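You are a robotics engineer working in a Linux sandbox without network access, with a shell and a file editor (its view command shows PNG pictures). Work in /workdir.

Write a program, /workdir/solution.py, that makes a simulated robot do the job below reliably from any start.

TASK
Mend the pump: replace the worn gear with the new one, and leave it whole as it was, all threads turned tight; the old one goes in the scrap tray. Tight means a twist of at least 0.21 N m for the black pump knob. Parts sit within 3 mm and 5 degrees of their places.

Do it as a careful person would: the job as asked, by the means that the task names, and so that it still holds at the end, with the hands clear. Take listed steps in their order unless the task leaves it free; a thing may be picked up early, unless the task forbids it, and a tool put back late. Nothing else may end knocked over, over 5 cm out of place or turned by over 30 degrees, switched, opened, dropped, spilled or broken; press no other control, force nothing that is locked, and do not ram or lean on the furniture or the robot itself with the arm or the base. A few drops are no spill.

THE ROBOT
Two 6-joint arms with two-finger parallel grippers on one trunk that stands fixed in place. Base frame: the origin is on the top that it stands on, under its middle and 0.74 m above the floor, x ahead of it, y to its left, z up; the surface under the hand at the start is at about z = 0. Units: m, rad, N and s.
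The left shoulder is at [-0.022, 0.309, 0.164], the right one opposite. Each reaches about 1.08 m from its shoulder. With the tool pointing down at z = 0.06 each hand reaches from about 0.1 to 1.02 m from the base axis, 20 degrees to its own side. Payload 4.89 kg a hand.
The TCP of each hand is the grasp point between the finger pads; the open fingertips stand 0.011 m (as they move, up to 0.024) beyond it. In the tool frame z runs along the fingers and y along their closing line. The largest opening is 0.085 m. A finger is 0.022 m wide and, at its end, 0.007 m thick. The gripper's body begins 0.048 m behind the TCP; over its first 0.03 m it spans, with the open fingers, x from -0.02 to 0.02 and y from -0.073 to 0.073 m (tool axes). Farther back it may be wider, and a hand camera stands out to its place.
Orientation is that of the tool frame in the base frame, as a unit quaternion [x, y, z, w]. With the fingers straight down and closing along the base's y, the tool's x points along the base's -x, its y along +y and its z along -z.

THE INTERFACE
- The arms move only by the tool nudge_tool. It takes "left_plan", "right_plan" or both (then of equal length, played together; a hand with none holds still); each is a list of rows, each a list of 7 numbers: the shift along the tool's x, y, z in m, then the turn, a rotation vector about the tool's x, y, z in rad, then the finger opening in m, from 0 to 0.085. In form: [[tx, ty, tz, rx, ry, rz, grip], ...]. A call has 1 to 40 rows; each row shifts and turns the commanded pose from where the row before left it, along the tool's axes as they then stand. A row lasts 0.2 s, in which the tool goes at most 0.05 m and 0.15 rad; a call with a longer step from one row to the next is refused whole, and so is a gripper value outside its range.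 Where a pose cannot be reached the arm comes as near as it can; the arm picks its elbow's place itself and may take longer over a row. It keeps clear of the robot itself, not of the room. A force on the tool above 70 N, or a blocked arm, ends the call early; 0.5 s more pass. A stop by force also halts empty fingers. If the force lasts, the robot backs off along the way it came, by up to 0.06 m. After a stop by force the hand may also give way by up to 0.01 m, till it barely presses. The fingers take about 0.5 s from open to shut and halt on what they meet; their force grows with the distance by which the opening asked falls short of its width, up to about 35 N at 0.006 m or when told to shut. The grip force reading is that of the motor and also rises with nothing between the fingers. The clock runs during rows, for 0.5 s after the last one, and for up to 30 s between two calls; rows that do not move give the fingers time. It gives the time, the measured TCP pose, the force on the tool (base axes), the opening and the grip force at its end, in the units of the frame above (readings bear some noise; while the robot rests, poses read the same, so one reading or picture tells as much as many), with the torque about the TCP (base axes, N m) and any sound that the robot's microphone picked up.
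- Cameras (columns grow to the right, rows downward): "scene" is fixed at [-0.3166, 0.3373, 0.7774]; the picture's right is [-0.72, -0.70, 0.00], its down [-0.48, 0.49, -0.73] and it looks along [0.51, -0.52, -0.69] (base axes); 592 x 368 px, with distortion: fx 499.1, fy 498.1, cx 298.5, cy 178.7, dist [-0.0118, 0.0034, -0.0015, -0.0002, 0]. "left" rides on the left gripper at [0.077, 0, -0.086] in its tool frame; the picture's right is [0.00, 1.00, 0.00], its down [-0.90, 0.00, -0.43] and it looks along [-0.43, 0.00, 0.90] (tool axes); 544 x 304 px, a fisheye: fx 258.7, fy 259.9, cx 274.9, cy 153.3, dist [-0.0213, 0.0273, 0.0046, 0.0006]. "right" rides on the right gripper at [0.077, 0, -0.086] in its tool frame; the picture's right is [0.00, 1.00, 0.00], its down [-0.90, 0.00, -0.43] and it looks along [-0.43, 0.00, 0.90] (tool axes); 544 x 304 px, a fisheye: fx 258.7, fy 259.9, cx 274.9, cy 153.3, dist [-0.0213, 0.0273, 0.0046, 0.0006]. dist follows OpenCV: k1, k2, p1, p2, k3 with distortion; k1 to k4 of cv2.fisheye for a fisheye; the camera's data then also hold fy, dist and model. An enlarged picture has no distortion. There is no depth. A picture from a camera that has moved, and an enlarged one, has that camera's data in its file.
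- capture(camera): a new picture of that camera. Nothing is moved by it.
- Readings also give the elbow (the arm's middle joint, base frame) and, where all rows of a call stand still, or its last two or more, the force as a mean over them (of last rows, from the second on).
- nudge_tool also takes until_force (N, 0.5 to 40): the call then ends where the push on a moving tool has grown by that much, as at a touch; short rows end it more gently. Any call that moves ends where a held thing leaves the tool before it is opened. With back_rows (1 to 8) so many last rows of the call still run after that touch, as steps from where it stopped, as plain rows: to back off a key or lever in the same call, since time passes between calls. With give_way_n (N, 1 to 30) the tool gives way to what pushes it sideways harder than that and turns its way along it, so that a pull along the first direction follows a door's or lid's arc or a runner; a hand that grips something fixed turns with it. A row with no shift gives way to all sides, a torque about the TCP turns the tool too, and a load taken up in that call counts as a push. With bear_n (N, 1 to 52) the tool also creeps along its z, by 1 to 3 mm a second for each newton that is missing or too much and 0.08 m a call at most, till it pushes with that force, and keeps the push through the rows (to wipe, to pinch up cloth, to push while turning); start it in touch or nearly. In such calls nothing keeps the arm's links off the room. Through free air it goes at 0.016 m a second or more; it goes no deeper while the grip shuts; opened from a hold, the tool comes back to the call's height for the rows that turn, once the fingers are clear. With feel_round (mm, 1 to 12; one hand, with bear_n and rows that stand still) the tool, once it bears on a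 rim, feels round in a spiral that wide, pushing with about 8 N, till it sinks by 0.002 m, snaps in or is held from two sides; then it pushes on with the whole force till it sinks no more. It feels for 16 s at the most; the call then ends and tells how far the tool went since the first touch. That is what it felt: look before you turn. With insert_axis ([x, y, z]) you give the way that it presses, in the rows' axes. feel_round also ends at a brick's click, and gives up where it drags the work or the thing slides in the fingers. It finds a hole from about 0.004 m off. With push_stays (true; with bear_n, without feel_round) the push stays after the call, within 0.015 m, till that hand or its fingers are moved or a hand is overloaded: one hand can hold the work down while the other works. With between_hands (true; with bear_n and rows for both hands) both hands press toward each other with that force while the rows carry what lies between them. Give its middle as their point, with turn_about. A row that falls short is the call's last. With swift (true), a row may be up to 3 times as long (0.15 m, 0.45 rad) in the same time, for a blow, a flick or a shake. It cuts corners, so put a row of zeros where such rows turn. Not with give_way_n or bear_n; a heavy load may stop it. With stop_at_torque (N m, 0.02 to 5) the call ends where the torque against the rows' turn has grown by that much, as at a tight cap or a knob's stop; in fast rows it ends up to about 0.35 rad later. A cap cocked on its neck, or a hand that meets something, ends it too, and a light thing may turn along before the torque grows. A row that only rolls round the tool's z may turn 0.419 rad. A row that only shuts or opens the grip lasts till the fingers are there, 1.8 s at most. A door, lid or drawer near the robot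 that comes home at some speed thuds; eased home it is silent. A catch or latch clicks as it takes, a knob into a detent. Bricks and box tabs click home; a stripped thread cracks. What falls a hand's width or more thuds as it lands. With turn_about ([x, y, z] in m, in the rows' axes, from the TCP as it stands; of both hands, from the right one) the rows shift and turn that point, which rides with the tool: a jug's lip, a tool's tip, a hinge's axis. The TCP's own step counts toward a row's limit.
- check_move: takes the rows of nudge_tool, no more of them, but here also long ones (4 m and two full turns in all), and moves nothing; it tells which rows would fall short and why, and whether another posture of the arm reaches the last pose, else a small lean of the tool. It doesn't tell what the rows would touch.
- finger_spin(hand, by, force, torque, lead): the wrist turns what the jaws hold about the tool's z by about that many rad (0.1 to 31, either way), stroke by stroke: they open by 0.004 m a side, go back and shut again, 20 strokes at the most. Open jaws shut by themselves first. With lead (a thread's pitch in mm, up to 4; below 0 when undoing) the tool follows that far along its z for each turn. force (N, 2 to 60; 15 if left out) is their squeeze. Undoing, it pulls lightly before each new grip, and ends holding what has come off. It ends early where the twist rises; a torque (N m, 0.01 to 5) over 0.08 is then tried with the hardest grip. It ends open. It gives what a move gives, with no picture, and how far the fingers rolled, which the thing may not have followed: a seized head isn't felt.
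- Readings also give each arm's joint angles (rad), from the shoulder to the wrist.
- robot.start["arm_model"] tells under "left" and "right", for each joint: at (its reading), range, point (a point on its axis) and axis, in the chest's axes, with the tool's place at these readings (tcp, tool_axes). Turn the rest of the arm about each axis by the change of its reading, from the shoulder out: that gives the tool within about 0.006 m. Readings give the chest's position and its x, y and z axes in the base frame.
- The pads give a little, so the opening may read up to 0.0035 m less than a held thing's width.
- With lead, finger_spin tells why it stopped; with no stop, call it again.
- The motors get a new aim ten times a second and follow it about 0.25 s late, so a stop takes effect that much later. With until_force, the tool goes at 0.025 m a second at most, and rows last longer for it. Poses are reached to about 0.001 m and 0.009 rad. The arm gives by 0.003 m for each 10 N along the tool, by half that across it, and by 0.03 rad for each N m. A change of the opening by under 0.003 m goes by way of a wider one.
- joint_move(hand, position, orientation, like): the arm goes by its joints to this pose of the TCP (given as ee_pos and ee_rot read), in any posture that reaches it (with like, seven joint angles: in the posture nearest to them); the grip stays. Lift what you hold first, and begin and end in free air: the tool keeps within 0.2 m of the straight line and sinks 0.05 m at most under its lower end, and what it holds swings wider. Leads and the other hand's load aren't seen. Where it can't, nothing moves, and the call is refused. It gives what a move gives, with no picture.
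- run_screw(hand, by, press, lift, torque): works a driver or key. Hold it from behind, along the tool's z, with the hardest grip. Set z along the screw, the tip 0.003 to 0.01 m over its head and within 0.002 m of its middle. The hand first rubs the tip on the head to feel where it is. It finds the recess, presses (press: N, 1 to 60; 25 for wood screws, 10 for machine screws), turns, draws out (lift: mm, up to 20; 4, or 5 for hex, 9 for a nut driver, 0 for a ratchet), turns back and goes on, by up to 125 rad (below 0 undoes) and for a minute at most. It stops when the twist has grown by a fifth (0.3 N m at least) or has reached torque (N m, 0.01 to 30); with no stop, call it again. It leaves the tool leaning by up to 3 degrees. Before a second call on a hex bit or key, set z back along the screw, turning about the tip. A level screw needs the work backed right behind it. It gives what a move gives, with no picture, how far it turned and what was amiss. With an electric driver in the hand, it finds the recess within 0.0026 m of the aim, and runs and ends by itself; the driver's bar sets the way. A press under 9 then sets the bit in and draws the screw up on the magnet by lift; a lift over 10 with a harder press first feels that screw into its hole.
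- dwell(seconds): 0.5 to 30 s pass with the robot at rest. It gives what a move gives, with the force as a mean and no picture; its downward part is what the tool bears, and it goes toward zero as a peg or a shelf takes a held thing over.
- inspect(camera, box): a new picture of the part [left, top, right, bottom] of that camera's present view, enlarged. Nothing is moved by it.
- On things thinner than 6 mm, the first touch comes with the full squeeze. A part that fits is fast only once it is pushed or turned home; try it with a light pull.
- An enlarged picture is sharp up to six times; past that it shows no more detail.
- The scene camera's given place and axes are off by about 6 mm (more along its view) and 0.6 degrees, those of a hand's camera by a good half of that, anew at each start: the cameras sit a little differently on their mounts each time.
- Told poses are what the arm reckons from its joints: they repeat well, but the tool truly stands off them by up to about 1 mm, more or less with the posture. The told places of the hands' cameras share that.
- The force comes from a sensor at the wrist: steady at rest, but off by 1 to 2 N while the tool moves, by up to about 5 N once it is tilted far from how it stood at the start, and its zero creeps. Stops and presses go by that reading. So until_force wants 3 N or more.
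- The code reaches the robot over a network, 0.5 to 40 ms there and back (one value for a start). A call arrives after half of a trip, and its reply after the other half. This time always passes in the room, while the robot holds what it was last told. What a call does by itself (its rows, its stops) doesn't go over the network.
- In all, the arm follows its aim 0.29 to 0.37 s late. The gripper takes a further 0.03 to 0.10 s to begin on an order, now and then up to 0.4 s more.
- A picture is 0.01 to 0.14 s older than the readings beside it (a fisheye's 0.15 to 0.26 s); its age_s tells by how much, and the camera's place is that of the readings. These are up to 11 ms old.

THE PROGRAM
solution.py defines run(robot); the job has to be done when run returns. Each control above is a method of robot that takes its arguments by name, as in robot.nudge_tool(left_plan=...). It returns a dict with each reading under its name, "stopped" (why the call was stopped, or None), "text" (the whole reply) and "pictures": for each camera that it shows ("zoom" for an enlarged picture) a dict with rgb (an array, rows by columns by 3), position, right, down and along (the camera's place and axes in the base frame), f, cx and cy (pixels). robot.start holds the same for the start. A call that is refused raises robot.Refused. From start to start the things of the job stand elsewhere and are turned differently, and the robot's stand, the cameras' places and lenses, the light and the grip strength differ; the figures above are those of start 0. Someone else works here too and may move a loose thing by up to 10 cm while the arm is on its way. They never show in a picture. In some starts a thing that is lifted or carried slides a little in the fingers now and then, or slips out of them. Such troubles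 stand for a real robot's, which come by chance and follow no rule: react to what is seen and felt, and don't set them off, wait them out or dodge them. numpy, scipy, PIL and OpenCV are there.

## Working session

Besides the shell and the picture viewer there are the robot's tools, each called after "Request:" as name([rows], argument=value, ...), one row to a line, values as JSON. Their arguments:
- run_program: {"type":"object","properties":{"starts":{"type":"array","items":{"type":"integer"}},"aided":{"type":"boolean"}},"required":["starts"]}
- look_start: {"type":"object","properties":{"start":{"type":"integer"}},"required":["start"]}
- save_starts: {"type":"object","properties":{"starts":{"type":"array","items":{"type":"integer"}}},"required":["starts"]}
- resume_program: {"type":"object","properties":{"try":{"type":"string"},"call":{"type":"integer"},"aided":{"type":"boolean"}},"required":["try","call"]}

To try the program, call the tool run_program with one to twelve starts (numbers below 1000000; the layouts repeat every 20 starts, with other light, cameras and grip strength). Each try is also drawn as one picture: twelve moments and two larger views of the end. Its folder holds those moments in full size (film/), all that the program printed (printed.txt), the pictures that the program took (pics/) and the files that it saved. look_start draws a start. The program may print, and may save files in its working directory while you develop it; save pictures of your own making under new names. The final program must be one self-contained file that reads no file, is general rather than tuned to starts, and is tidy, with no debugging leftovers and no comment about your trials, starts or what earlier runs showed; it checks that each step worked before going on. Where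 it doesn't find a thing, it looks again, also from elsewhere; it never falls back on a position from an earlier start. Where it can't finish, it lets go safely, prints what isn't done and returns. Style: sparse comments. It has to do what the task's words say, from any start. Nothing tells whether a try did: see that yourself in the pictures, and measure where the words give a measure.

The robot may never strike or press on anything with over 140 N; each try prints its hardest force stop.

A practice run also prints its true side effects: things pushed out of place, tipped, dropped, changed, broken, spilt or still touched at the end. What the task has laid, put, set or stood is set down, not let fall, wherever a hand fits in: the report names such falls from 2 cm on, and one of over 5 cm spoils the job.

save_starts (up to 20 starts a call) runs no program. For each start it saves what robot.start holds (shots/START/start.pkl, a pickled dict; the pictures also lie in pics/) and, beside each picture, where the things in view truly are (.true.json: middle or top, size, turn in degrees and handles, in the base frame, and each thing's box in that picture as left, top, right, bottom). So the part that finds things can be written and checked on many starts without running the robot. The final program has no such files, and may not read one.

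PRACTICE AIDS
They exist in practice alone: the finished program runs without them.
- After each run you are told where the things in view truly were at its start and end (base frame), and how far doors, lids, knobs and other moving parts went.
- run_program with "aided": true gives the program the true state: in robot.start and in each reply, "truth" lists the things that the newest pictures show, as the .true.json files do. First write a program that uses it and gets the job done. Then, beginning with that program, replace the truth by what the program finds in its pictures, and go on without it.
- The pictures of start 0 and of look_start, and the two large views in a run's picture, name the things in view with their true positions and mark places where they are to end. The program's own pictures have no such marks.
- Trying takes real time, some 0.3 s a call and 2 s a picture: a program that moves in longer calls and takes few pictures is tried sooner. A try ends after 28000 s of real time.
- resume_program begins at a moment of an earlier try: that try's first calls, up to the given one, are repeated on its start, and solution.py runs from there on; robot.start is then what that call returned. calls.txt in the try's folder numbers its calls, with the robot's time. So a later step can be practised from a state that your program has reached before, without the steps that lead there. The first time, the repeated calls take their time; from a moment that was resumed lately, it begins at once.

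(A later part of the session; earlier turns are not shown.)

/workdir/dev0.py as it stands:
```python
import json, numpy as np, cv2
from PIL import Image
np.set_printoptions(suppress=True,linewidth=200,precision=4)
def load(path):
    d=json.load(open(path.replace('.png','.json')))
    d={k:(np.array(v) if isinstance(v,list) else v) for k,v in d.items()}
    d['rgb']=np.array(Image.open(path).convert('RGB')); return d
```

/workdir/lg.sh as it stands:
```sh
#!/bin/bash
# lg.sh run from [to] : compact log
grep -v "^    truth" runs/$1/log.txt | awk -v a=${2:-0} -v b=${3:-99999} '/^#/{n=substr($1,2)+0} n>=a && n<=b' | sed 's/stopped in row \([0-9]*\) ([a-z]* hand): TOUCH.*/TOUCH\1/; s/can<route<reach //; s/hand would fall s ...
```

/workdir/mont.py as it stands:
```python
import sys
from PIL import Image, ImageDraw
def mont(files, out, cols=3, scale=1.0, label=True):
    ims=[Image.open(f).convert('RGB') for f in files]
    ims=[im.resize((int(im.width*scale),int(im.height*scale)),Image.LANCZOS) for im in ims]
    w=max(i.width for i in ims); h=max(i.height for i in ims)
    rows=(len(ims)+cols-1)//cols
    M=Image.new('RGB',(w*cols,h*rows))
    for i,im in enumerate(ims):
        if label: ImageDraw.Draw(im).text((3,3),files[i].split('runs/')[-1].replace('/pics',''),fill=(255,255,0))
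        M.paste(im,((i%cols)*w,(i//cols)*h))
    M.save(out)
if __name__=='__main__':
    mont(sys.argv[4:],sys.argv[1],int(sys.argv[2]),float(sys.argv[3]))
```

```bash
cd /workdir && cat src/b_vision.py
```

```text
class View:
    """A picture from a hand's camera; mount corrects the told camera pose, tint is the table's colour."""

    def __init__(self, pic, mount, hand, gap, tint):
        self.rgb, self.hand, self.gap = np.asarray(pic["rgb"])[..., :3], hand, gap
        self.tint = tint
        self.told = frame(pic["position"])
        self.told[:3, :3] = Rot.from_matrix(np.c_[pic["right"], pic["down"], pic["along"]]).as_matrix()
        self.f = np.array([pic["f"], pic.get("fy", pic["f"])])
        self.c = np.array([pic["cx"], pic["cy"]])
        self.dist = pic["dist"] if pic.get("model") == "fisheye" else None
        self.mount(mount)

    def mount(self, mount):
        self.pose = moved(self.told, mount)
        self.eye = pos(self.pose)

    def project(self, X):
        v = (X - self.eye) @ self.pose[:3, :3]
        if self.dist is None:
            return v[..., :2] / np.maximum(v[..., 2:], 1e-3) * self.f + self.c
        r = np.hypot(v[..., 0], v[..., 1]) + 1e-9
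        a = np.minimum(np.arctan2(r, v[..., 2]), 1.4)
        a = a * (1 + sum(k * a ** (2 * i + 2) for i, k in enumerate(self.dist)))
        return v[..., :2] * (a / r)[..., None] * self.f + self.c

    def sees(self, X, margin=2):
        """Whether the points are in the picture and their lines of sight pass the fingers."""
        uv = self.project(X)
        ok = (uv > margin).all(-1) & (uv < np.array(self.rgb.shape[1::-1]) - 1 - margin).all(-1)
        if self.dist is not None:
            ok &= np.linalg.norm((uv - self.c) / self.f, axis=-1) < 1.02
        eye = apply(inv(self.hand), self.eye)
        d = apply(inv(self.hand), X) - eye
        for x in (-0.012, 0.0, 0.012):
            t = (x - eye[0]) / np.maximum(d[..., 0], 1e-6)
            out, z = np.abs(eye[1] + t * d[..., 1]) - self.gap / 2, eye[2] + t * d[..., 2]
            finger = (z > 1.8 * self.gap ** 2 - 0.026) & (out > -0.002) & (out < 0.012 + 0.6 * np.maximum(z + 0.01, 0))
            ok &= ~finger & (z < 0.048)
        return ok

    def plan(self, image, centre, half, res):
        """The image laid onto the level plane through centre: columns along x, rows along y."""
        g = np.arange(-round(half / res), round(half / res) + 1) * res
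        X = np.stack(np.broadcast_arrays(centre[0] + g[None, :], centre[1] + g[:, None], centre[2]), -1)
        uv = self.project(X).astype(np.float32)
        flat = cv2.remap(image, uv[..., 0], uv[..., 1], cv2.INTER_LINEAR, borderMode=cv2.BORDER_REPLICATE)
        return flat, self.sees(X)


def gaudiness(c):
    return np.maximum(np.abs(c[..., 0] - c[..., 2]) - 0.25, 0)


def blackness(rgb):
    """High where dark and not green, since a highlight can make black as light as the table."""
    c = np.log(rgb.astype(np.float32) + 15)
    return 0.3 * c[..., 0] - 0.9 * c[..., 1] + 0.3 * c[..., 2] - 0.6 * gaudiness(c)


def blueness(rgb):
    c = rgb.astype(np.float32)
    return (c[..., 2] - 0.5 * c[..., 0] - 0.5 * c[..., 1]) / (c.sum(-1) + 30)


def brownness(rgb):
    c = rgb.astype(np.float32)
    return (c[..., 0] - c[..., 2]) / (c.sum(-1) + 30)


def whiteness(rgb):
    c = np.log(rgb.astype(np.float32) + 8)
    return 0.7 * c[..., 0] - 0.75 * c[..., 1] + 0.3 * c[..., 2] - 0.9 * gaudiness(c)


class Prism:
    RES, HALF = 0.0001, 700

    def __init__(self, corners, low, high, spacing=0.0008):
        self.corners, self.low, self.high, self.spacing = corners, low, high, spacing
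        ring = np.vstack([corners, corners[:1]])
        run = np.r_[0, np.cumsum(np.linalg.norm(np.diff(ring, axis=0), axis=1))]
        s = np.arange(0, run[-1], spacing)

        def at(t):
            return np.stack([np.interp(t % run[-1], run, ring[:, i]) for i in (0, 1)], -1)

        t = at(s + 0.0003) - at(s - 0.0003)
        self.points = at(s)
        self.normals = np.c_[t[:, 1], -t[:, 0], 0 * s] / np.linalg.norm(t, axis=1)[:, None]
        self.mask = np.zeros((2 * self.HALF + 1,) * 2, np.uint8)
        cv2.fillPoly(self.mask, [np.round((corners / self.RES + self.HALF) * 16).astype(np.int32)], 1, shift=4)

    def holds(self, X):
        i = np.clip(np.round(X / self.RES).astype(int) + self.HALF, 0, 2 * self.HALF)
        return (self.mask[i[..., 1], i[..., 0]] > 0) & (X[..., 2] > self.low) & (X[..., 2] < self.high)

    def hides(self, eye, X):
        """Whether the lines of sight through X meet the prism, all in the part's frame."""
        d = X - eye
        z = np.linspace(self.low + 1e-6, self.high - 1e-6, 24)[:, None]
        return self.holds(eye + d * ((z - eye[2]) / d[:, 2])[..., None]).any(0)


def star(count, profile):
    """Outline with count lobes, from (along, across) points of half a lobe in mm."""
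    half = np.array([complex(*p) for p in profile]) / 1000
    lobe = np.r_[half[:0:-1].conj(), half]
    z = np.concatenate([lobe * np.exp(2j * PI * k / count) for k in range(count)])
    return np.c_[z.real, z.imag]


SPOKES = np.array([heading(a) for a in np.arange(24) * PI / 12])


def disc(r):
    return r * np.array([heading(a)[:2] for a in np.arange(48) * PI / 24])


def oblong(a, b, r):
    return np.array([[sx * (a - r), sy * (b - r)] + r * heading((k + t) * PI / 2)[:2]
                     for k, (sx, sy) in enumerate([(1, 1), (-1, 1), (-1, -1), (1, -1)])
                     for t in np.linspace(0, 1, 6)])


class Block:
    """An upright box with rounded corners, half a long and half b wide."""

    def __init__(self, a, b, r, low, high, x=0.0, y=0.0):
        size = np.array([a, b, (high - low) / 2])
        self.middle, self.core, self.r = np.array([x, y, (low + high) / 2]), size - [r, r, 0], r
        ring = oblong(a, b, r)
        self.hull = self.middle + np.vstack([np.c_[ring, np.full(len(ring), z)] for z in (-size[2], size[2])])
        grid = np.stack(np.meshgrid(*(np.linspace(-s, s, int(s / 0.005) + 2) for s in size)), -1).reshape(-1, 3)
        self.points = np.vstack([self.hull[::2], (self.middle + grid)[self.distance(self.middle + grid) < 1e-6]])

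    def distance(self, X):
        d = np.maximum(np.abs(X - self.middle) - self.core, 0)
        return np.hypot(np.maximum(np.hypot(d[..., 0], d[..., 1]) - self.r, 0), d[..., 2])


def rod(r, low, high, x=0.0):
    return Block(r, r, r, low, high, x)


class Shape:
    """The bulk of a thing as blocks; its frame lies in the middle of its foot, x along a lobe or its length."""

    def __init__(self, name, colour, blocks):
        self.name, self.colour, self.blocks = name, colour, blocks
        self.points = np.vstack([block.points for block in blocks])
        self.middle, self.top = blocks[0].middle, self.points[:, 2].max()
        self.radius = np.linalg.norm(blocks[0].hull[:, :2], axis=1).max()
        self.area = cv2.contourArea(cv2.convexHull(blocks[0].hull[:, :2].astype(np.float32)))

    def distance(self, X):
        return np.min([block.distance(X) for block in self.blocks], 0)


class Part(Shape):
    """A shape that is handled: its exact outline, the handles where it is pinched, the tilts that it rests at."""

    def __init__(self, name, colour, look, blocks, prisms, bores, fold, handles, tilts):
        super().__init__(name, colour, blocks)
        self.look, self.prisms, self.bores, self.handles, self.tilts = look, prisms, bores, handles, tilts
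        self.period, self.round = 2 * PI / fold, fold > 2
        self.top, self.width = prisms[0].high, handles[0][1]

    def on_ground(self, T):
        """T moved so that the part's middle is over the origin and its lowest point at zero."""
        return shifted(T, -np.r_[apply(T, self.middle)[:2], apply(T, self.points)[:, 2].min()])

    def levelled(self, T):
        """T made level if it is nearly upright or upside down."""
        for tilt in (0, PI):
            if tilt_of(pitched(T, tilt)) < 0.004 / self.radius:
                level = pitched(frame(0, yaw_of(pitched(T, tilt))), tilt)
                return shifted(level, apply(T, self.middle) - apply(level, self.middle))
        return T

    def disorder(self, T):
        """How far from upright; the cover's long side counts as the farthest."""
        return round(tilt_of(T) + (0 if self.round else 3 * abs(T[2, 1])), 3)

    def rests(self, handle):
        """The poses on the ground that turning it about the handle's closing line leads to, the best first."""
        turns = [pitched(np.eye(4), way * tilt) @ inv(handle) for tilt in self.tilts for way in (1, -1)]
        return sorted(map(self.on_ground, turns[1:]), key=self.disorder)

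    def shadow(self, eye, yaw, res, half):
        """What it covers of the plane of its top face, seen from eye (counted from its foot)."""
        n, turn = 2 * half + 1, frame(0, yaw)[:2, :2]
        image = np.zeros((3 * n, 3 * n), np.uint8)
        for prism in self.prisms:
            for z in np.linspace(prism.low, prism.high, 10):
                xy = eye[:2] + (prism.corners @ turn.T - eye[:2]) * (eye[2] - self.top) / (eye[2] - z)
                cv2.fillPoly(image, [np.round(((xy / res + half) * 3 + 1) * 16).astype(np.int32)], 255, shift=4)
        return cv2.resize(image, (n, n), interpolation=cv2.INTER_AREA).astype(np.float32) / 255

    def silhouette(self, eye):
        """Points and normals of the outline that stands against the background."""
        body = self.prisms[0]
        points, normals = [], []
        for z in (body.high, body.low):
            X = np.c_[body.points, np.full(len(body.points), z)]
            d = X - eye
            side = (d * body.normals).sum(1) / d[:, 2] * (body.high - body.low)
            keep = side < 0.0003 if z == body.high else side > 0.0025
            for prism in self.prisms:
                for out in (0.0005, 0.001):
                    keep &= ~prism.hides(eye, X + out * body.normals)
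            points.append(X[keep])
            normals.append(body.normals[keep])
        for x, r, z in self.bores:
            if z == body.high:
                points.append([x, 0, z] + r * SPOKES)
                normals.append(-SPOKES)
        return np.vstack(points), np.vstack(normals)

    @lru_cache(maxsize=None)
    def creases(self, *sight):
        """Points and directions of all the edges that show from this side."""
        sight = unit(np.array(sight))
        lines = [([x, 0, z] + r * SPOKES, np.cross(UP, SPOKES)) for x, r, z in self.bores if (z - 0.001) * sight[2] > 0]
        for prism in self.prisms:
            for z in (prism.low, prism.high):
                lines.append((np.c_[prism.points, np.full(len(prism.points), z)], np.cross(UP, prism.normals)))
            facing, z = prism.normals @ sight > 0, np.arange(prism.low, prism.high, prism.spacing)[:, None]
            lines += [(np.r_[p, 0] + z * UP, 0 * z + UP) for p in prism.points[facing != np.roll(facing, 1)]]
        X, along = (np.vstack(column) for column in zip(*lines))
        rays = X + sight * np.arange(0.002, 0.04, 0.001)[:, None, None]
        shown = ~np.any([prism.holds(rays).any(0) for prism in self.prisms], 0)
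        return X[shown], along[shown]


GEAR = ([rod(0.0195, 0, 0.015), rod(0.00625, 0.015, 0.036)],
        [Prism(star(10, [(19.45, 0), (19.35, 0.8), (16.1, 2.25), (11.7, 2.15), (11.4, 3.6)]), 0.0003, 0.0147),
         Prism(disc(0.0063), 0.015, 0.036)],
        [], 10, [(frame(0.028 * UP), 0.0125), (frame(0.0075 * UP), 0.039)], (0, 0.3, 0.55, PI / 2, 2.13))
NEW_GEAR = Part("new gear", "blue", blueness, *GEAR)
WORN_GEAR = Part("worn gear", "brown", brownness, *GEAR)
KNOB = Part("knob", "black", blackness, [rod(0.016, 0.0075, 0.023), rod(0.009, 0, 0.0075)],
            [Prism(star(6, [(16.0, 0), (15.4, 2.5), (13.0, 4.4), (11.4, 6.5)]), 0.0075, 0.0225),
             Prism(disc(0.009), 0.0, 0.0075)],
            [(0, 0.003, 0)], 6, [(frame(0.015 * UP), 0.032)], (0, 0.15, 0.82, PI / 2, PI))
COVER = Part("cover", "white", whiteness, [Block(0.066, 0.028, 0.005, 0, 0.024)],
             [Prism(oblong(0.066, 0.028, 0.005), 0.0, 0.024, 0.0015)],
             [(end * x, r, z) for end in (-1, 1)
              for x, r, z in ((STUD_OUT, 0.0034, 0.024), (STUD_OUT, 0.0034, 0), (GEAR_OUT, 0.0066, 0))],
             2, [(moved(frame([x, 0, 0.011]), [0, 0, 0, roll, 0, 0]), width) for x in (0, -0.035, 0.035)
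                 for roll, width in ((0, 0.056), (PI / 2, 0.024))], (0, 0.15, PI / 2, PI))
TRAY = Shape("scrap tray", "red", [Block(0.065, 0.05, 0.008, 0, TRAY_FLOOR)]
             + [Block(0.065, 0.002, 0.001, 0, 0.028, y=y) for y in (-0.048, 0.048)]
             + [Block(0.002, 0.05, 0.001, 0, 0.028, x=x) for x in (-0.063, 0.063)])
PUMP = Shape("pump", "white", [Block(0.081, 0.061, 0.002, 0, 0.008), Block(0.067, 0.029, 0.002, 0, CHAMBER_Z)]
             + [block for end in (-1, 1) for block in (Block(0.067, 0.004, 0.002, 0, HOUSING_Z, y=end * 0.025),
                                                       Block(0.015, 0.029, 0.002, 0, HOUSING_Z, x=end * 0.052),
                                                       Block(0.01, 0.01, 0.002, 0, 0.04, y=end * 0.038),
                                                       rod(0.003, 0, STUD_Z, end * STUD_OUT))])
CLOSED_PUMP = Shape("closed pump", "white", [Block(0.067, 0.029, 0.002, 0, 0.093)])
DRIVE_GEAR = Shape("drive gear", "grey", GEAR[0])


def match(view, shape, near, reach):
    """Best (score, pose) of the upright part within reach of near."""
    res, half = shape.radius / 36, 64
    image = cv2.GaussianBlur(shape.look(view.rgb), (0, 0), 1.0)
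    flat, seen = view.plan(image, near + shape.top * UP, reach + half * res, res)
    flat[~seen] = np.median(flat)
    best = (-1.0, frame(near))
    count = 12 if shape.round else 60
    for yaw in np.arange(count) * shape.period / count:
        body = shape.shadow(view.eye - near, yaw, res, half)
        band = cv2.dilate(body, cv2.getStructuringElement(cv2.MORPH_ELLIPSE, (13, 13)))
        scores = cv2.matchTemplate(flat, body, cv2.TM_CCOEFF_NORMED, mask=(band > 0).astype(np.float32))
        _, score, _, at = cv2.minMaxLoc(np.where(np.abs(scores) <= 1, scores, 0))
        if score > best[0]:
            offset = (np.array(at) - (scores.shape[0] - 1) / 2) * res
            best = (score, frame(near + [*offset, 0], yaw))
    return best


class Edges:
    """The picture's edges within reach of the part's expected silhouette."""

    def __init__(self, view, image, shape, pose, reach):
        X, N = shape.silhouette(apply(inv(pose), view.eye))
        keep = view.sees(apply(pose, X), 6)
        self.view, self.X, N = view, X[keep], N[keep]
        uv = view.project(apply(pose, self.X))
        t = view.project(apply(pose, self.X + 1e-4 * np.cross(UP, N))) - uv
        n = np.c_[t[:, 1], -t[:, 0]] / np.linalg.norm(t, axis=1)[:, None]
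        self.n = n * np.sign((n * (view.project(apply(pose, self.X + 1e-4 * N)) - uv)).sum(1))[:, None]
        self.metre = np.linalg.norm(pos(pose) - view.eye) / view.f[0]
        span = max(3.0, reach / self.metre)
        s = np.arange(-span - 3, span + 3.01, 0.5)
        line = uv[:, None] + self.n[:, None] * s[:, None]
        profile = map_coordinates(image, [line[..., 1], line[..., 0]], order=1, mode="nearest")
        drop = -gaussian_filter1d(profile, 2.4, axis=1, order=1, mode="nearest") * 7
        i = 1 + np.argmax((drop * np.exp(-0.7 * (s / span) ** 2))[:, 1:-1], 1)
        rows = np.arange(len(i))
        for _ in range(2):
            i = np.clip(i + np.sign(drop[rows, i + 1] - drop[rows, i - 1]).astype(int)
                        * (np.maximum(drop[rows, i + 1], drop[rows, i - 1]) > drop[rows, i]), 1, len(s) - 2)
        a, b, c = (drop[rows, i + k] for k in (-1, 0, 1))
        found = s[i] + 0.25 * np.clip((c - a) / np.maximum(2 * b - a - c, 1e-9), -2, 2)
        self.uv = uv + self.n * found[:, None]
        self.weight = np.clip((b - 0.015) / 0.06, 0, 1)

    def misses(self, pose):
        return ((self.view.project(apply(pose, self.X)) - self.uv) * self.n).sum(1) * self.metre

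    def cost(self, pose):
        e = self.misses(pose) / 0.00015
        return 0.5 * self.weight * np.sign(e) * np.sqrt(np.log1p(e * e))

    def support(self, pose):
        good = (np.abs(self.misses(pose)) < max(0.0003, self.metre)) & (self.weight > 0.25)
        return good.sum() / max(len(good), 20)


FLAT = np.array([0.01, 0.01, 1e-6, 1e-6, 1e-6, 0.3])


def refine(view, shape, pose, freedom=FLAT, reaches=(0.0015, 0.0007, 0.0004), axes=None):
    """Fit the silhouette; freedom is the expected error along and about the axes."""
    image = shape.look(view.rgb)
    axes = pose if axes is None else axes
    local = inv(axes) @ pose
    x = np.zeros(6)
    for reach in reaches:
        edges = Edges(view, image, shape, moved(axes, x * freedom) @ local, reach)
        x = least_squares(lambda x: np.r_[edges.cost(moved(axes, x * freedom) @ local), x], x, max_nfev=25).x
    pose = moved(axes, x * freedom) @ local
    return edges.support(pose), pose


def calibrate(views, shape, poses):
    """Camera mount and level poses of like parts, from views that were taken round them."""
    scale = np.r_[[0.004] * 3, [0.007] * 3, np.tile([0.01, 0.01, 0.3], len(poses))]

    def unpack(x):
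        x = x * scale
        for view in views:
            view.mount(x[:6])
        return x[:6], [moved(T, [a, b, 0, 0, 0, c]) for T, (a, b, c) in zip(poses, x[6:].reshape(-1, 3))]

    def cost(x):
        now = unpack(x)[1]
        return np.concatenate([x] + [edges.cost(now[k]) for k, edges in sights])

    def plain_cost(x):
        now = unpack(x)[1]
        return np.concatenate([x] + [0.3 * edges.weight * edges.misses(now[k]) / 0.0005 for k, edges in sights])

    images = [shape.look(view.rgb) for view in views]
    x = np.zeros(len(scale))
    for reach in (0.009, 0.003):
        now, sights = unpack(x)[1], []
        for view, image in zip(views, images):
            for k, pose in enumerate(now):
                found = turned_near(match(view, shape, pos(pose), reach)[1], yaw_of(pose), shape.period)
                support, found = refine(view, shape, found, FLAT + [0, 0, 0.004, 0, 0, 0])
                if support > 0.5:
                    sights.append((k, Edges(view, image, shape, found, 0.0004)))
        x = least_squares(plain_cost, x, loss="soft_l1").x
    for reach in (0.0008, 0.0004):
        now = unpack(x)[1]
        sights = [(k, Edges(view, image, shape, pose, reach))
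                  for view, image in zip(views, images) for k, pose in enumerate(now)]
        x = least_squares(cost, x, max_nfev=30).x
    mount, now = unpack(x)
    return mount, now, [edges.support(now[k]) for k, edges in sights]
```

```bash
cd /workdir && ls runs/020_start55/pics | grep png | awk -F_ '$1>=680 && $1<=770' | tr '\n' ' '; ls runs/020_start55
```

```text
694_zoom.png 697_zoom.png 700_zoom.png 704_zoom.png 707_right.png 710_right.png 713_zoom.png 716_zoom.png 719_zoom.png 722_zoom.png 736_zoom.png 739_zoom.png 742_zoom.png 745_zoom.png 758_zoom.png 761_zoom.png 764_zoom.png 768_zoom.png calls.txt
data.pkl
film
film.png
log.txt
pics
printed.txt
solution.py
```

```bash
cd /workdir && P=runs/020_start55/pics; python mont.py /tmp/m.png 4 0.7 $P/722_zoom.png $P/745_zoom.png $P/768_zoom.png $P/793_zoom.png
```

```text
(no output)
```

View /tmp/m.png

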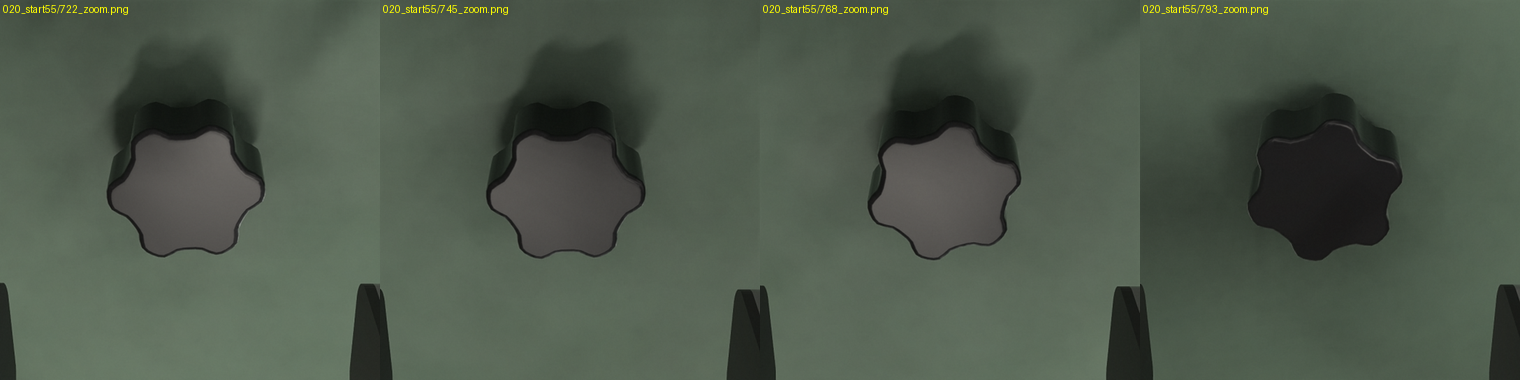

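```bash
cd /workdir && cat mock.py | head -150; cat mockall.sh mockr.sh; W=170 ./lg.sh 020_start55 0 30 | grep -v "^#" | head -20; W=170 ./lg.sh 020_start55 738 770 | head -30
```

```text
import sys,pickle,glob,os,time
from dev0 import *
s=int(sys.argv[1])
exec(open('solution.py').read().replace("open('log.txt', 'w')","open('/tmp/log%d.txt'%s,'w')"))
import json
_t=json.load(open(f'shots/{s}/pics/000_scene.true.json')); _t=[x for x in (_t if isinstance(_t,list) else _t['things']) if x['name']=='leaflet']; _t=_t[0] if _t else dict(centre=[2,0,0],yaw=-90)
LEAF=frame(np.array(_t['centre'])*[1,1,0],np.radians(_t['yaw']))
PEN=[-0.05]
W=(0.032,0.0125,0.056,0.039,0.024)
class R:
    class Refused(Exception): pass
    def __init__(r):
        r.start=pickle.load(open(f'shots/{s}/start.pkl','rb')); r.T={}; r.gap={}; r.t=0; r.pull=0; r.n=0
        for a in('left','right'):
            T=frame(r.start[a+'_ee_pos']); T[:3,:3]=Rot.from_quat(r.start[a+'_ee_rot']).as_matrix(); r.T[a]=T; r.gap[a]=0.085
    def reply(r,stopped=None,fz=0,tw=0):
        d=dict(stopped=stopped,time=r.t,text='',left_elbow=[0,0,0])
        for a,T in r.T.items():
            H=T@np.diag([-1.,1,-1,1]); arm=[x for x in JOB.arms if x.side==a][0]; m=np.mean(arm.yaw_range(H)); y=m+wrap(yaw_of(H)-m)
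            d.update({a+'_ee_pos':pos(T),a+'_ee_rot':Rot.from_matrix(T[:3,:3]).as_quat(),a+'_finger_gap':r.gap[a],a+'_joint angles':[y*arm.sign,0,0,0,0,0,0],a+'_contact_force':[0,0,fz],a+'_torque':[0,0,tw]})
        return d
    def nudge_tool(r,**k):
        a='left' if 'left_plan' in k else 'right'; st=None; fz=tw=0; w=who(3)+who(5)
        for row in k[a+'_plan']:
            assert np.linalg.norm(row[:3])<=0.05 and (np.linalg.norm(row[3:6])<=0.15 or (abs(row[5])<=0.419 and not any(row[3:5]))),row
            r.T[a]=moved(r.T[a],np.array(row[:6])); r.t+=0.2
            X=apply(inv(LEAF)@r.T[a]@np.diag([-1.,1,-1,1]),Bench.bulk([x for x in JOB.arms if x.side==a][0],r.gap[a])); X=X[(abs(X[:,0])<.21)&(X[:,2]<.265)&(X[:,1]<.1)]
            if len(X) and (X[:,1]+.0965-.51*X[:,2]).max()>PEN[0]: PEN[0]=(X[:,1]+.0965-.51*X[:,2]).max(); PEN[1:]=[who(3),X[np.argmax(X[:,1]-.51*X[:,2])]*1000,F(r.T[a])]
            if row[6]>0: r.gap[a]=row[6]
            elif r.gap[a] not in W: r.gap[a]=0.032 if 'regrip' in w else GRIP[0].width
        r.t+=0.5
        if 'until_force' in k and('set_down' in w or 'seat' in w): st='touch'; r.T[a]=shifted(r.T[a],(0.008 if 'set_down' in w else 0.005)*UP)*1 if np.array(k[a+'_plan'])[0,2]>0 else r.T[a]
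        
        if 'stop_at_torque' in k: r.n+=1; st='torque' if r.n%8 in(7,0) else None
        elif 'fit_knob' in w and 'regrip' not in w: tw=0.5
        return r.reply(st,fz,tw)
    def check_move(r,**k):
        a='left' if 'left_plan' in k else 'right'; T=r.T[a]; ok=True
        for row in k[a+'_plan']:
            for i in range(1,6):
                H=moved(T,np.array(row[:6])*i/5)@np.diag([-1.,1,-1,1]); arm=[x for x in JOB.arms if x.side==a][0]
                c=(min(apart(apply(H,WRIST),[.06,y]) for y in(.42,-.42))>0.232, apart(apply(H,hand_points(0.05)).T,(0,0)).min()>0.015, apart(arm.links(H).T,(0,0)).min()>0.06)
                if not all(c) and ok is True: ok='short %s %s'%(c,F(H))
            T=moved(T,np.array(row[:6]))
        return dict(text='ok' if ok is True else ok)
    def capture(r,camera): return dict(pictures={camera:load(sorted(f for f in glob.glob(f'runs/009_start{s}/pics/*_{camera}.png') if '000_' not in f)[0])})
    def inspect(r,camera,box): return dict(pictures={'zoom':load('runs/008_start1/pics/141_zoom.png')})
match=lambda v,sh,near,reach:(0.9,frame(near,[yaw_of(t.pose) for t in JOB.things if t.shape is sh][0] if sh is COVER else 0))
refine=lambda v,sh,pose,*a:(0.9,pose)
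calibrate=lambda v,sh,poses:(np.zeros(6),[moved(JOB.pump.pose,[e*STUD_OUT,0,COVER_Z,0,0,0]) for e in(-1,1)],[1])
Job.redness_round=lambda *a:1
_v=Arm.view
def view(a,p):
    v=_v(a,p); _c=np.eye(4); _a=np.radians(25.5); _c[:3,:3]=np.c_[[0,1,0],[-np.cos(_a),0,-np.sin(_a)],[-np.sin(_a),0,np.cos(_a)]]; _c[:3,3]=[0.077,0,-0.086]; v.hand=v.told@inv(_c)@np.diag([-1.,1,-1,1]); return v
Arm.view=view
_i=Job.__init__
def init(j,r):
    global JOB; JOB=j; _i(j,r)
Job.__init__=init
GRIP=[None]; _gr=Bench.grasp
def gr(b,arm,part,grip): GRIP[0]=grip; return _gr(b,arm,part,grip)
Bench.grasp=gr
_sd=Bench.set_down
def sd(b,arm,*a):
    p=arm.load; h=arm.grip.hand; ok=_sd(b,arm,*a); len(sys.argv)<3 and print('  ',arm.side,p.shape.name,ok,'w%.0f'%(arm.grip.width*1000),F(p.pose),'pick',F(h),'place %.0f %.0f'%(np.degrees(yaw_of(arm.aim)),np.degrees(tilt_of(arm.aim))),'t%.0f n%d cpu%.0f'%(_T[0],_n[0],time.time()-_t0)); return ok
Bench.set_down=sd
_rc=Bench.reach; HI=[]
def rc(b,arm,*a,**k):
    _go=arm.go
    def go(*path,**kk):
        if arm.load: HI.append('%s%.0f'%(arm.load.shape.name[0],1000*max(apply(T@arm.offset,arm.load.shape.points)[:,2].min() for T in path)))
        return _go(*path,**kk)
    arm.go=go
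    try: return _rc(b,arm,*a,**k)
    finally: arm.go=_go
Bench.reach=rc
def loc(b,p,unmoved=False):
    if tilt_of(p.pose)<0.2: b.settle(p,frame(p.middle()*[1,1,0],yaw_of(p.pose)))
    b.located=p
Bench.locate=loc
if len(sys.argv)>2:
    def work(j):
        j.survey(); rng=np.random.default_rng(int(sys.argv[2]))
        j.cover.pose=j.cover.home
        for part,tilts in ((j.knobs[0],[(0,PI),(0,PI/2),(0,.82),(0,0)]),(j.new_gear,[(0,2.13),(0,PI/2),(0,.55),(0,0)]),(j.cover,[(0,PI),(PI/2,0),(0,0)])):
            for roll,tilt in tilts:
                near=rng.random()<0.4
                for _ in range(100000):
                    p=pos(j.pump.pose)+np.r_[rng.uniform(-.22,.22,2),0]
                    part.pose=shifted(part.shape.on_ground(moved(frame(0,rng.uniform(0,7)),[0,0,0,roll,tilt,0])),p); X=part.points()
                    Y=apply(inv(LEAF),X); lg=-(Y[:,1]+.0965-.51*Y[:,2]).max()
                    if lg>0 and (lg<0.005 or not near) and min(t.distance(X).min() for t in j.others(part))>0.002 and j.table.margin(X).min()>-0.02 and apart(X.T,(0,0)).min()>0.06 and min(apart(X.T,a.base).min() for a in j.arms)>0.1: break
                t0,n0,c0,name=_T[0],_n[0],time.time(),'%s %s lg%.0f'%(part.shape.name,F(part.pose),lg*1000)
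                try: j.fetch(part); r='ok t%.0f n%d cpu%.0f'%(_T[0]-t0,_n[0]-n0,time.time()-c0); j.set_aside(j.main,j.pump)
                except Failed as f: r='FAILED %s'%f; [setattr(a,'load',None) for a in j.arms]; j.main.opening=j.helper.opening=0.085
                print(name,r,'pen%.0f'%(PEN[0]*1000),flush=True); PEN[0]=-0.05
        j.todo=[]
    Job.work=work
run(R()); print('leaflet %.0f'%(PEN[0]*1000),*HI[:20],*(PEN[1:] if PEN[0]>0 else []))
#!/bin/bash
cd /workdir; export PYTHONPATH=.:$PYTHONPATH OMP_NUM_THREADS=1
echo 0 1 3 5 7 12 13 14 15 16 | tr ' ' '\n' | xargs -P2 -I{} sh -c "python mock.py {} $1 > /tmp/m{}.txt 2>&1"
for s in 0 1 3 5 7 12 13 14 15 16; do echo == $s; cut -c1-150 /tmp/m$s.txt | grep -v " True w" | head -14; done
#!/bin/bash
cd /workdir; export PYTHONPATH=.:$PYTHONPATH OMP_NUM_THREADS=1
seed=$1; shift
echo $@ | tr ' ' '\n' | xargs -P2 -I{} sh -c "timeout 270 python mock.py {} $seed > /tmp/m{}.txt 2>&1"
for s in $@; do echo "== $s: ok $(grep -c ' ok t' /tmp/m$s.txt)"; grep -v " ok t[0-9]\{1,2\} n[0-9]\{1,2\} cpu[0-9]\{1,2\} pen-\|mended\|^calls\|^leaflet" /tmp/m$s.txt | sed 's/  */ /g' | cut -c1-130 | head -12; done
 pump_sighting survey<<module><_run_code [180. 30. 0.] y90.0 t0.0
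 sighting survey<<module><_run_code #15 scrap tray [178.5 305.9 0. ] y92.5 t0.0
 sighting survey<<module><_run_code #15 new gear [183.9 -200.8 0. ] y166.0 t0.0
 calibrate measure_pump<survey<<module> [2.14 -1.89 -5.4 -8.27 -3.32 -2.1 ] ['[179.8 -20.7 70. ] y90.0 t0.0', '[179.8 81.4 70. ] y90.0 t0.0'] [0.88 0.97 0.7 1. 0.93 0.69 
#738 t1132 r play<go<grasp | [459.4 -290.6 69.1] y33.9 t0.1 u0.59 gap52.4 f[0.1 0.4 0.5] tw-0.01 
#739 t1135 r play<feel<grasp | [459.8 -290.9 29.6] y33.9 t0.1 u0.59 gap52.4 f[-0.2 0.3 0.1] tw-0.01 
#740 t1136 r play<go<grasp | [459.7 -290.9 29.7] y33.9 t0.1 u0.59 gap52.4 f[-0.2 0.3 0.1] tw-0.02 
#741 t1137 r play<set_grip<grasp | [459.7 -290.9 29.6] y33.9 t0.1 u0.59 gap30.8 f[-0.3 0.7 0.2] tw-0.02 
#742 t1139 r play<feel<lift | [459.2 -290.7 41. ] y33.9 t0.1 u0.59 gap30.8 f[0. 0. -0.2] tw-0.03 
#744 t1141 r play<go<reach | [460. -290.1 65.7] y33.9 t0.1 u0.59 gap30.8 f[-0. -0.2 -0.6] tw-0.04 
#745 t1144 r play<feel<set_down | [460.7 -290.2 29.2] y33.9 t0.2 u0.59 gap30.8 f[-0.2 -0.6 1.6] tw-0.03 TOUCH9
#746 t1145 r play<set_grip<release | [460.6 -290.2 29.2] y33.9 t0.2 u0.59 gap46.0 f[-0.2 -0.2 0.4] tw-0.02 
#747 t1146 r play<go<release | [460. -289.4 79.1] y33.9 t0.2 u0.59 gap46.0 f[-0.4 -0.2 -0.2] tw-0.04 
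#749 t1149 r play<go<reach | [424.9 -393.9 165.3] y71.2 t0.3 u1.24 gap84.8 f[-0.4 0.1 -0.1] tw-0.03 
#752 t1153 r play<go<reach | [350.7 -289.2 165.3] y-0.2 t0.3 u-0.00 gap84.8 f[-0.3 -0.1 -0.2] tw-0.04 
#755 t1158 r play<go<reach | [480.1 -232.6 214.7] y-109.2 t0.2 u-1.91 gap84.8 f[0.4 0.3 -0.2] tw-0.01 
#758 t1162 r play<go<reach | [413. -253.4 214.8] y-37.8 t0.2 u-0.66 gap84.8 f[0.2 -0.4 -0.1] tw-0.02 
 fit_freely fit_freely<examine<locate #759 knob n4 spot [460.23 -289.84 15.25] -> 0.98 [460.2 -289.7 -0. ] y141.6 t0.9 axis [0.01 -0.01 1. ] mid [460.41 -289.8 15.23]
 true: [([0.192, 0.142, 0.012], 9.0, 0), ([0.46, -0.29, 0.012], -98.0, 0)]
#761 t1179 r play<go<reach | [460.7 -289.8 90.9] y-37.8 t0.1 u-0.66 gap52.0 f[-0.1 -0. -0.2] tw-0.02 
 match look<pick<pick #762 knob 0.92 [460.8 -289.8 0. ] y20.0 t0.0
 refine look<pick<pick #762 knob 0.98 [460.7 -289.9 -0. ] y21.7 t0.0
#763 t1180 r play<go<grasp | [460.8 -289.8 68.6] y-37.8 t0.1 u-0.66 gap52.0 f[0.1 0.7 0.5] tw-0.02 
#764 t1182 r play<feel<grasp | [460.7 -289.4 28.8] y-37.8 t0.1 u-0.66 gap52.0 f[-0.5 -0.5 -0.2] tw-0.02 
#765 t1184 r play<go<grasp | [460.7 -289.5 28.9] y-37.8 t0.1 u-0.66 gap52.0 f[-0.5 -0.4 0.1] tw-0.02 
#766 t1186 r play<set_grip<grasp | [460.7 -289.5 28.9] y-37.8 t0.1 u-0.66 gap31.6 f[-0.7 0.2 0.4] tw-0.02 
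#767 t1187 r play<feel<lift | [460.7 -289.5 40.5] y-37.8 t0.1 u-0.66 gap31.6 f[0. -0.3 -1.2] tw-0.03 
#769 t1189 r play<go<reach | [460.5 -289.3 64.4] y-37.8 t0.1 u-0.66 gap31.6 f[-0.5 0. -0.6] tw-0.03 
#770 t1192 r play<feel<set_down | [460.2 -289.3 28.8] y-37.8 t0.0 u-0.66 gap31.6 f[0.3 0.2 1.2] tw-0.01 TOUCH9
```

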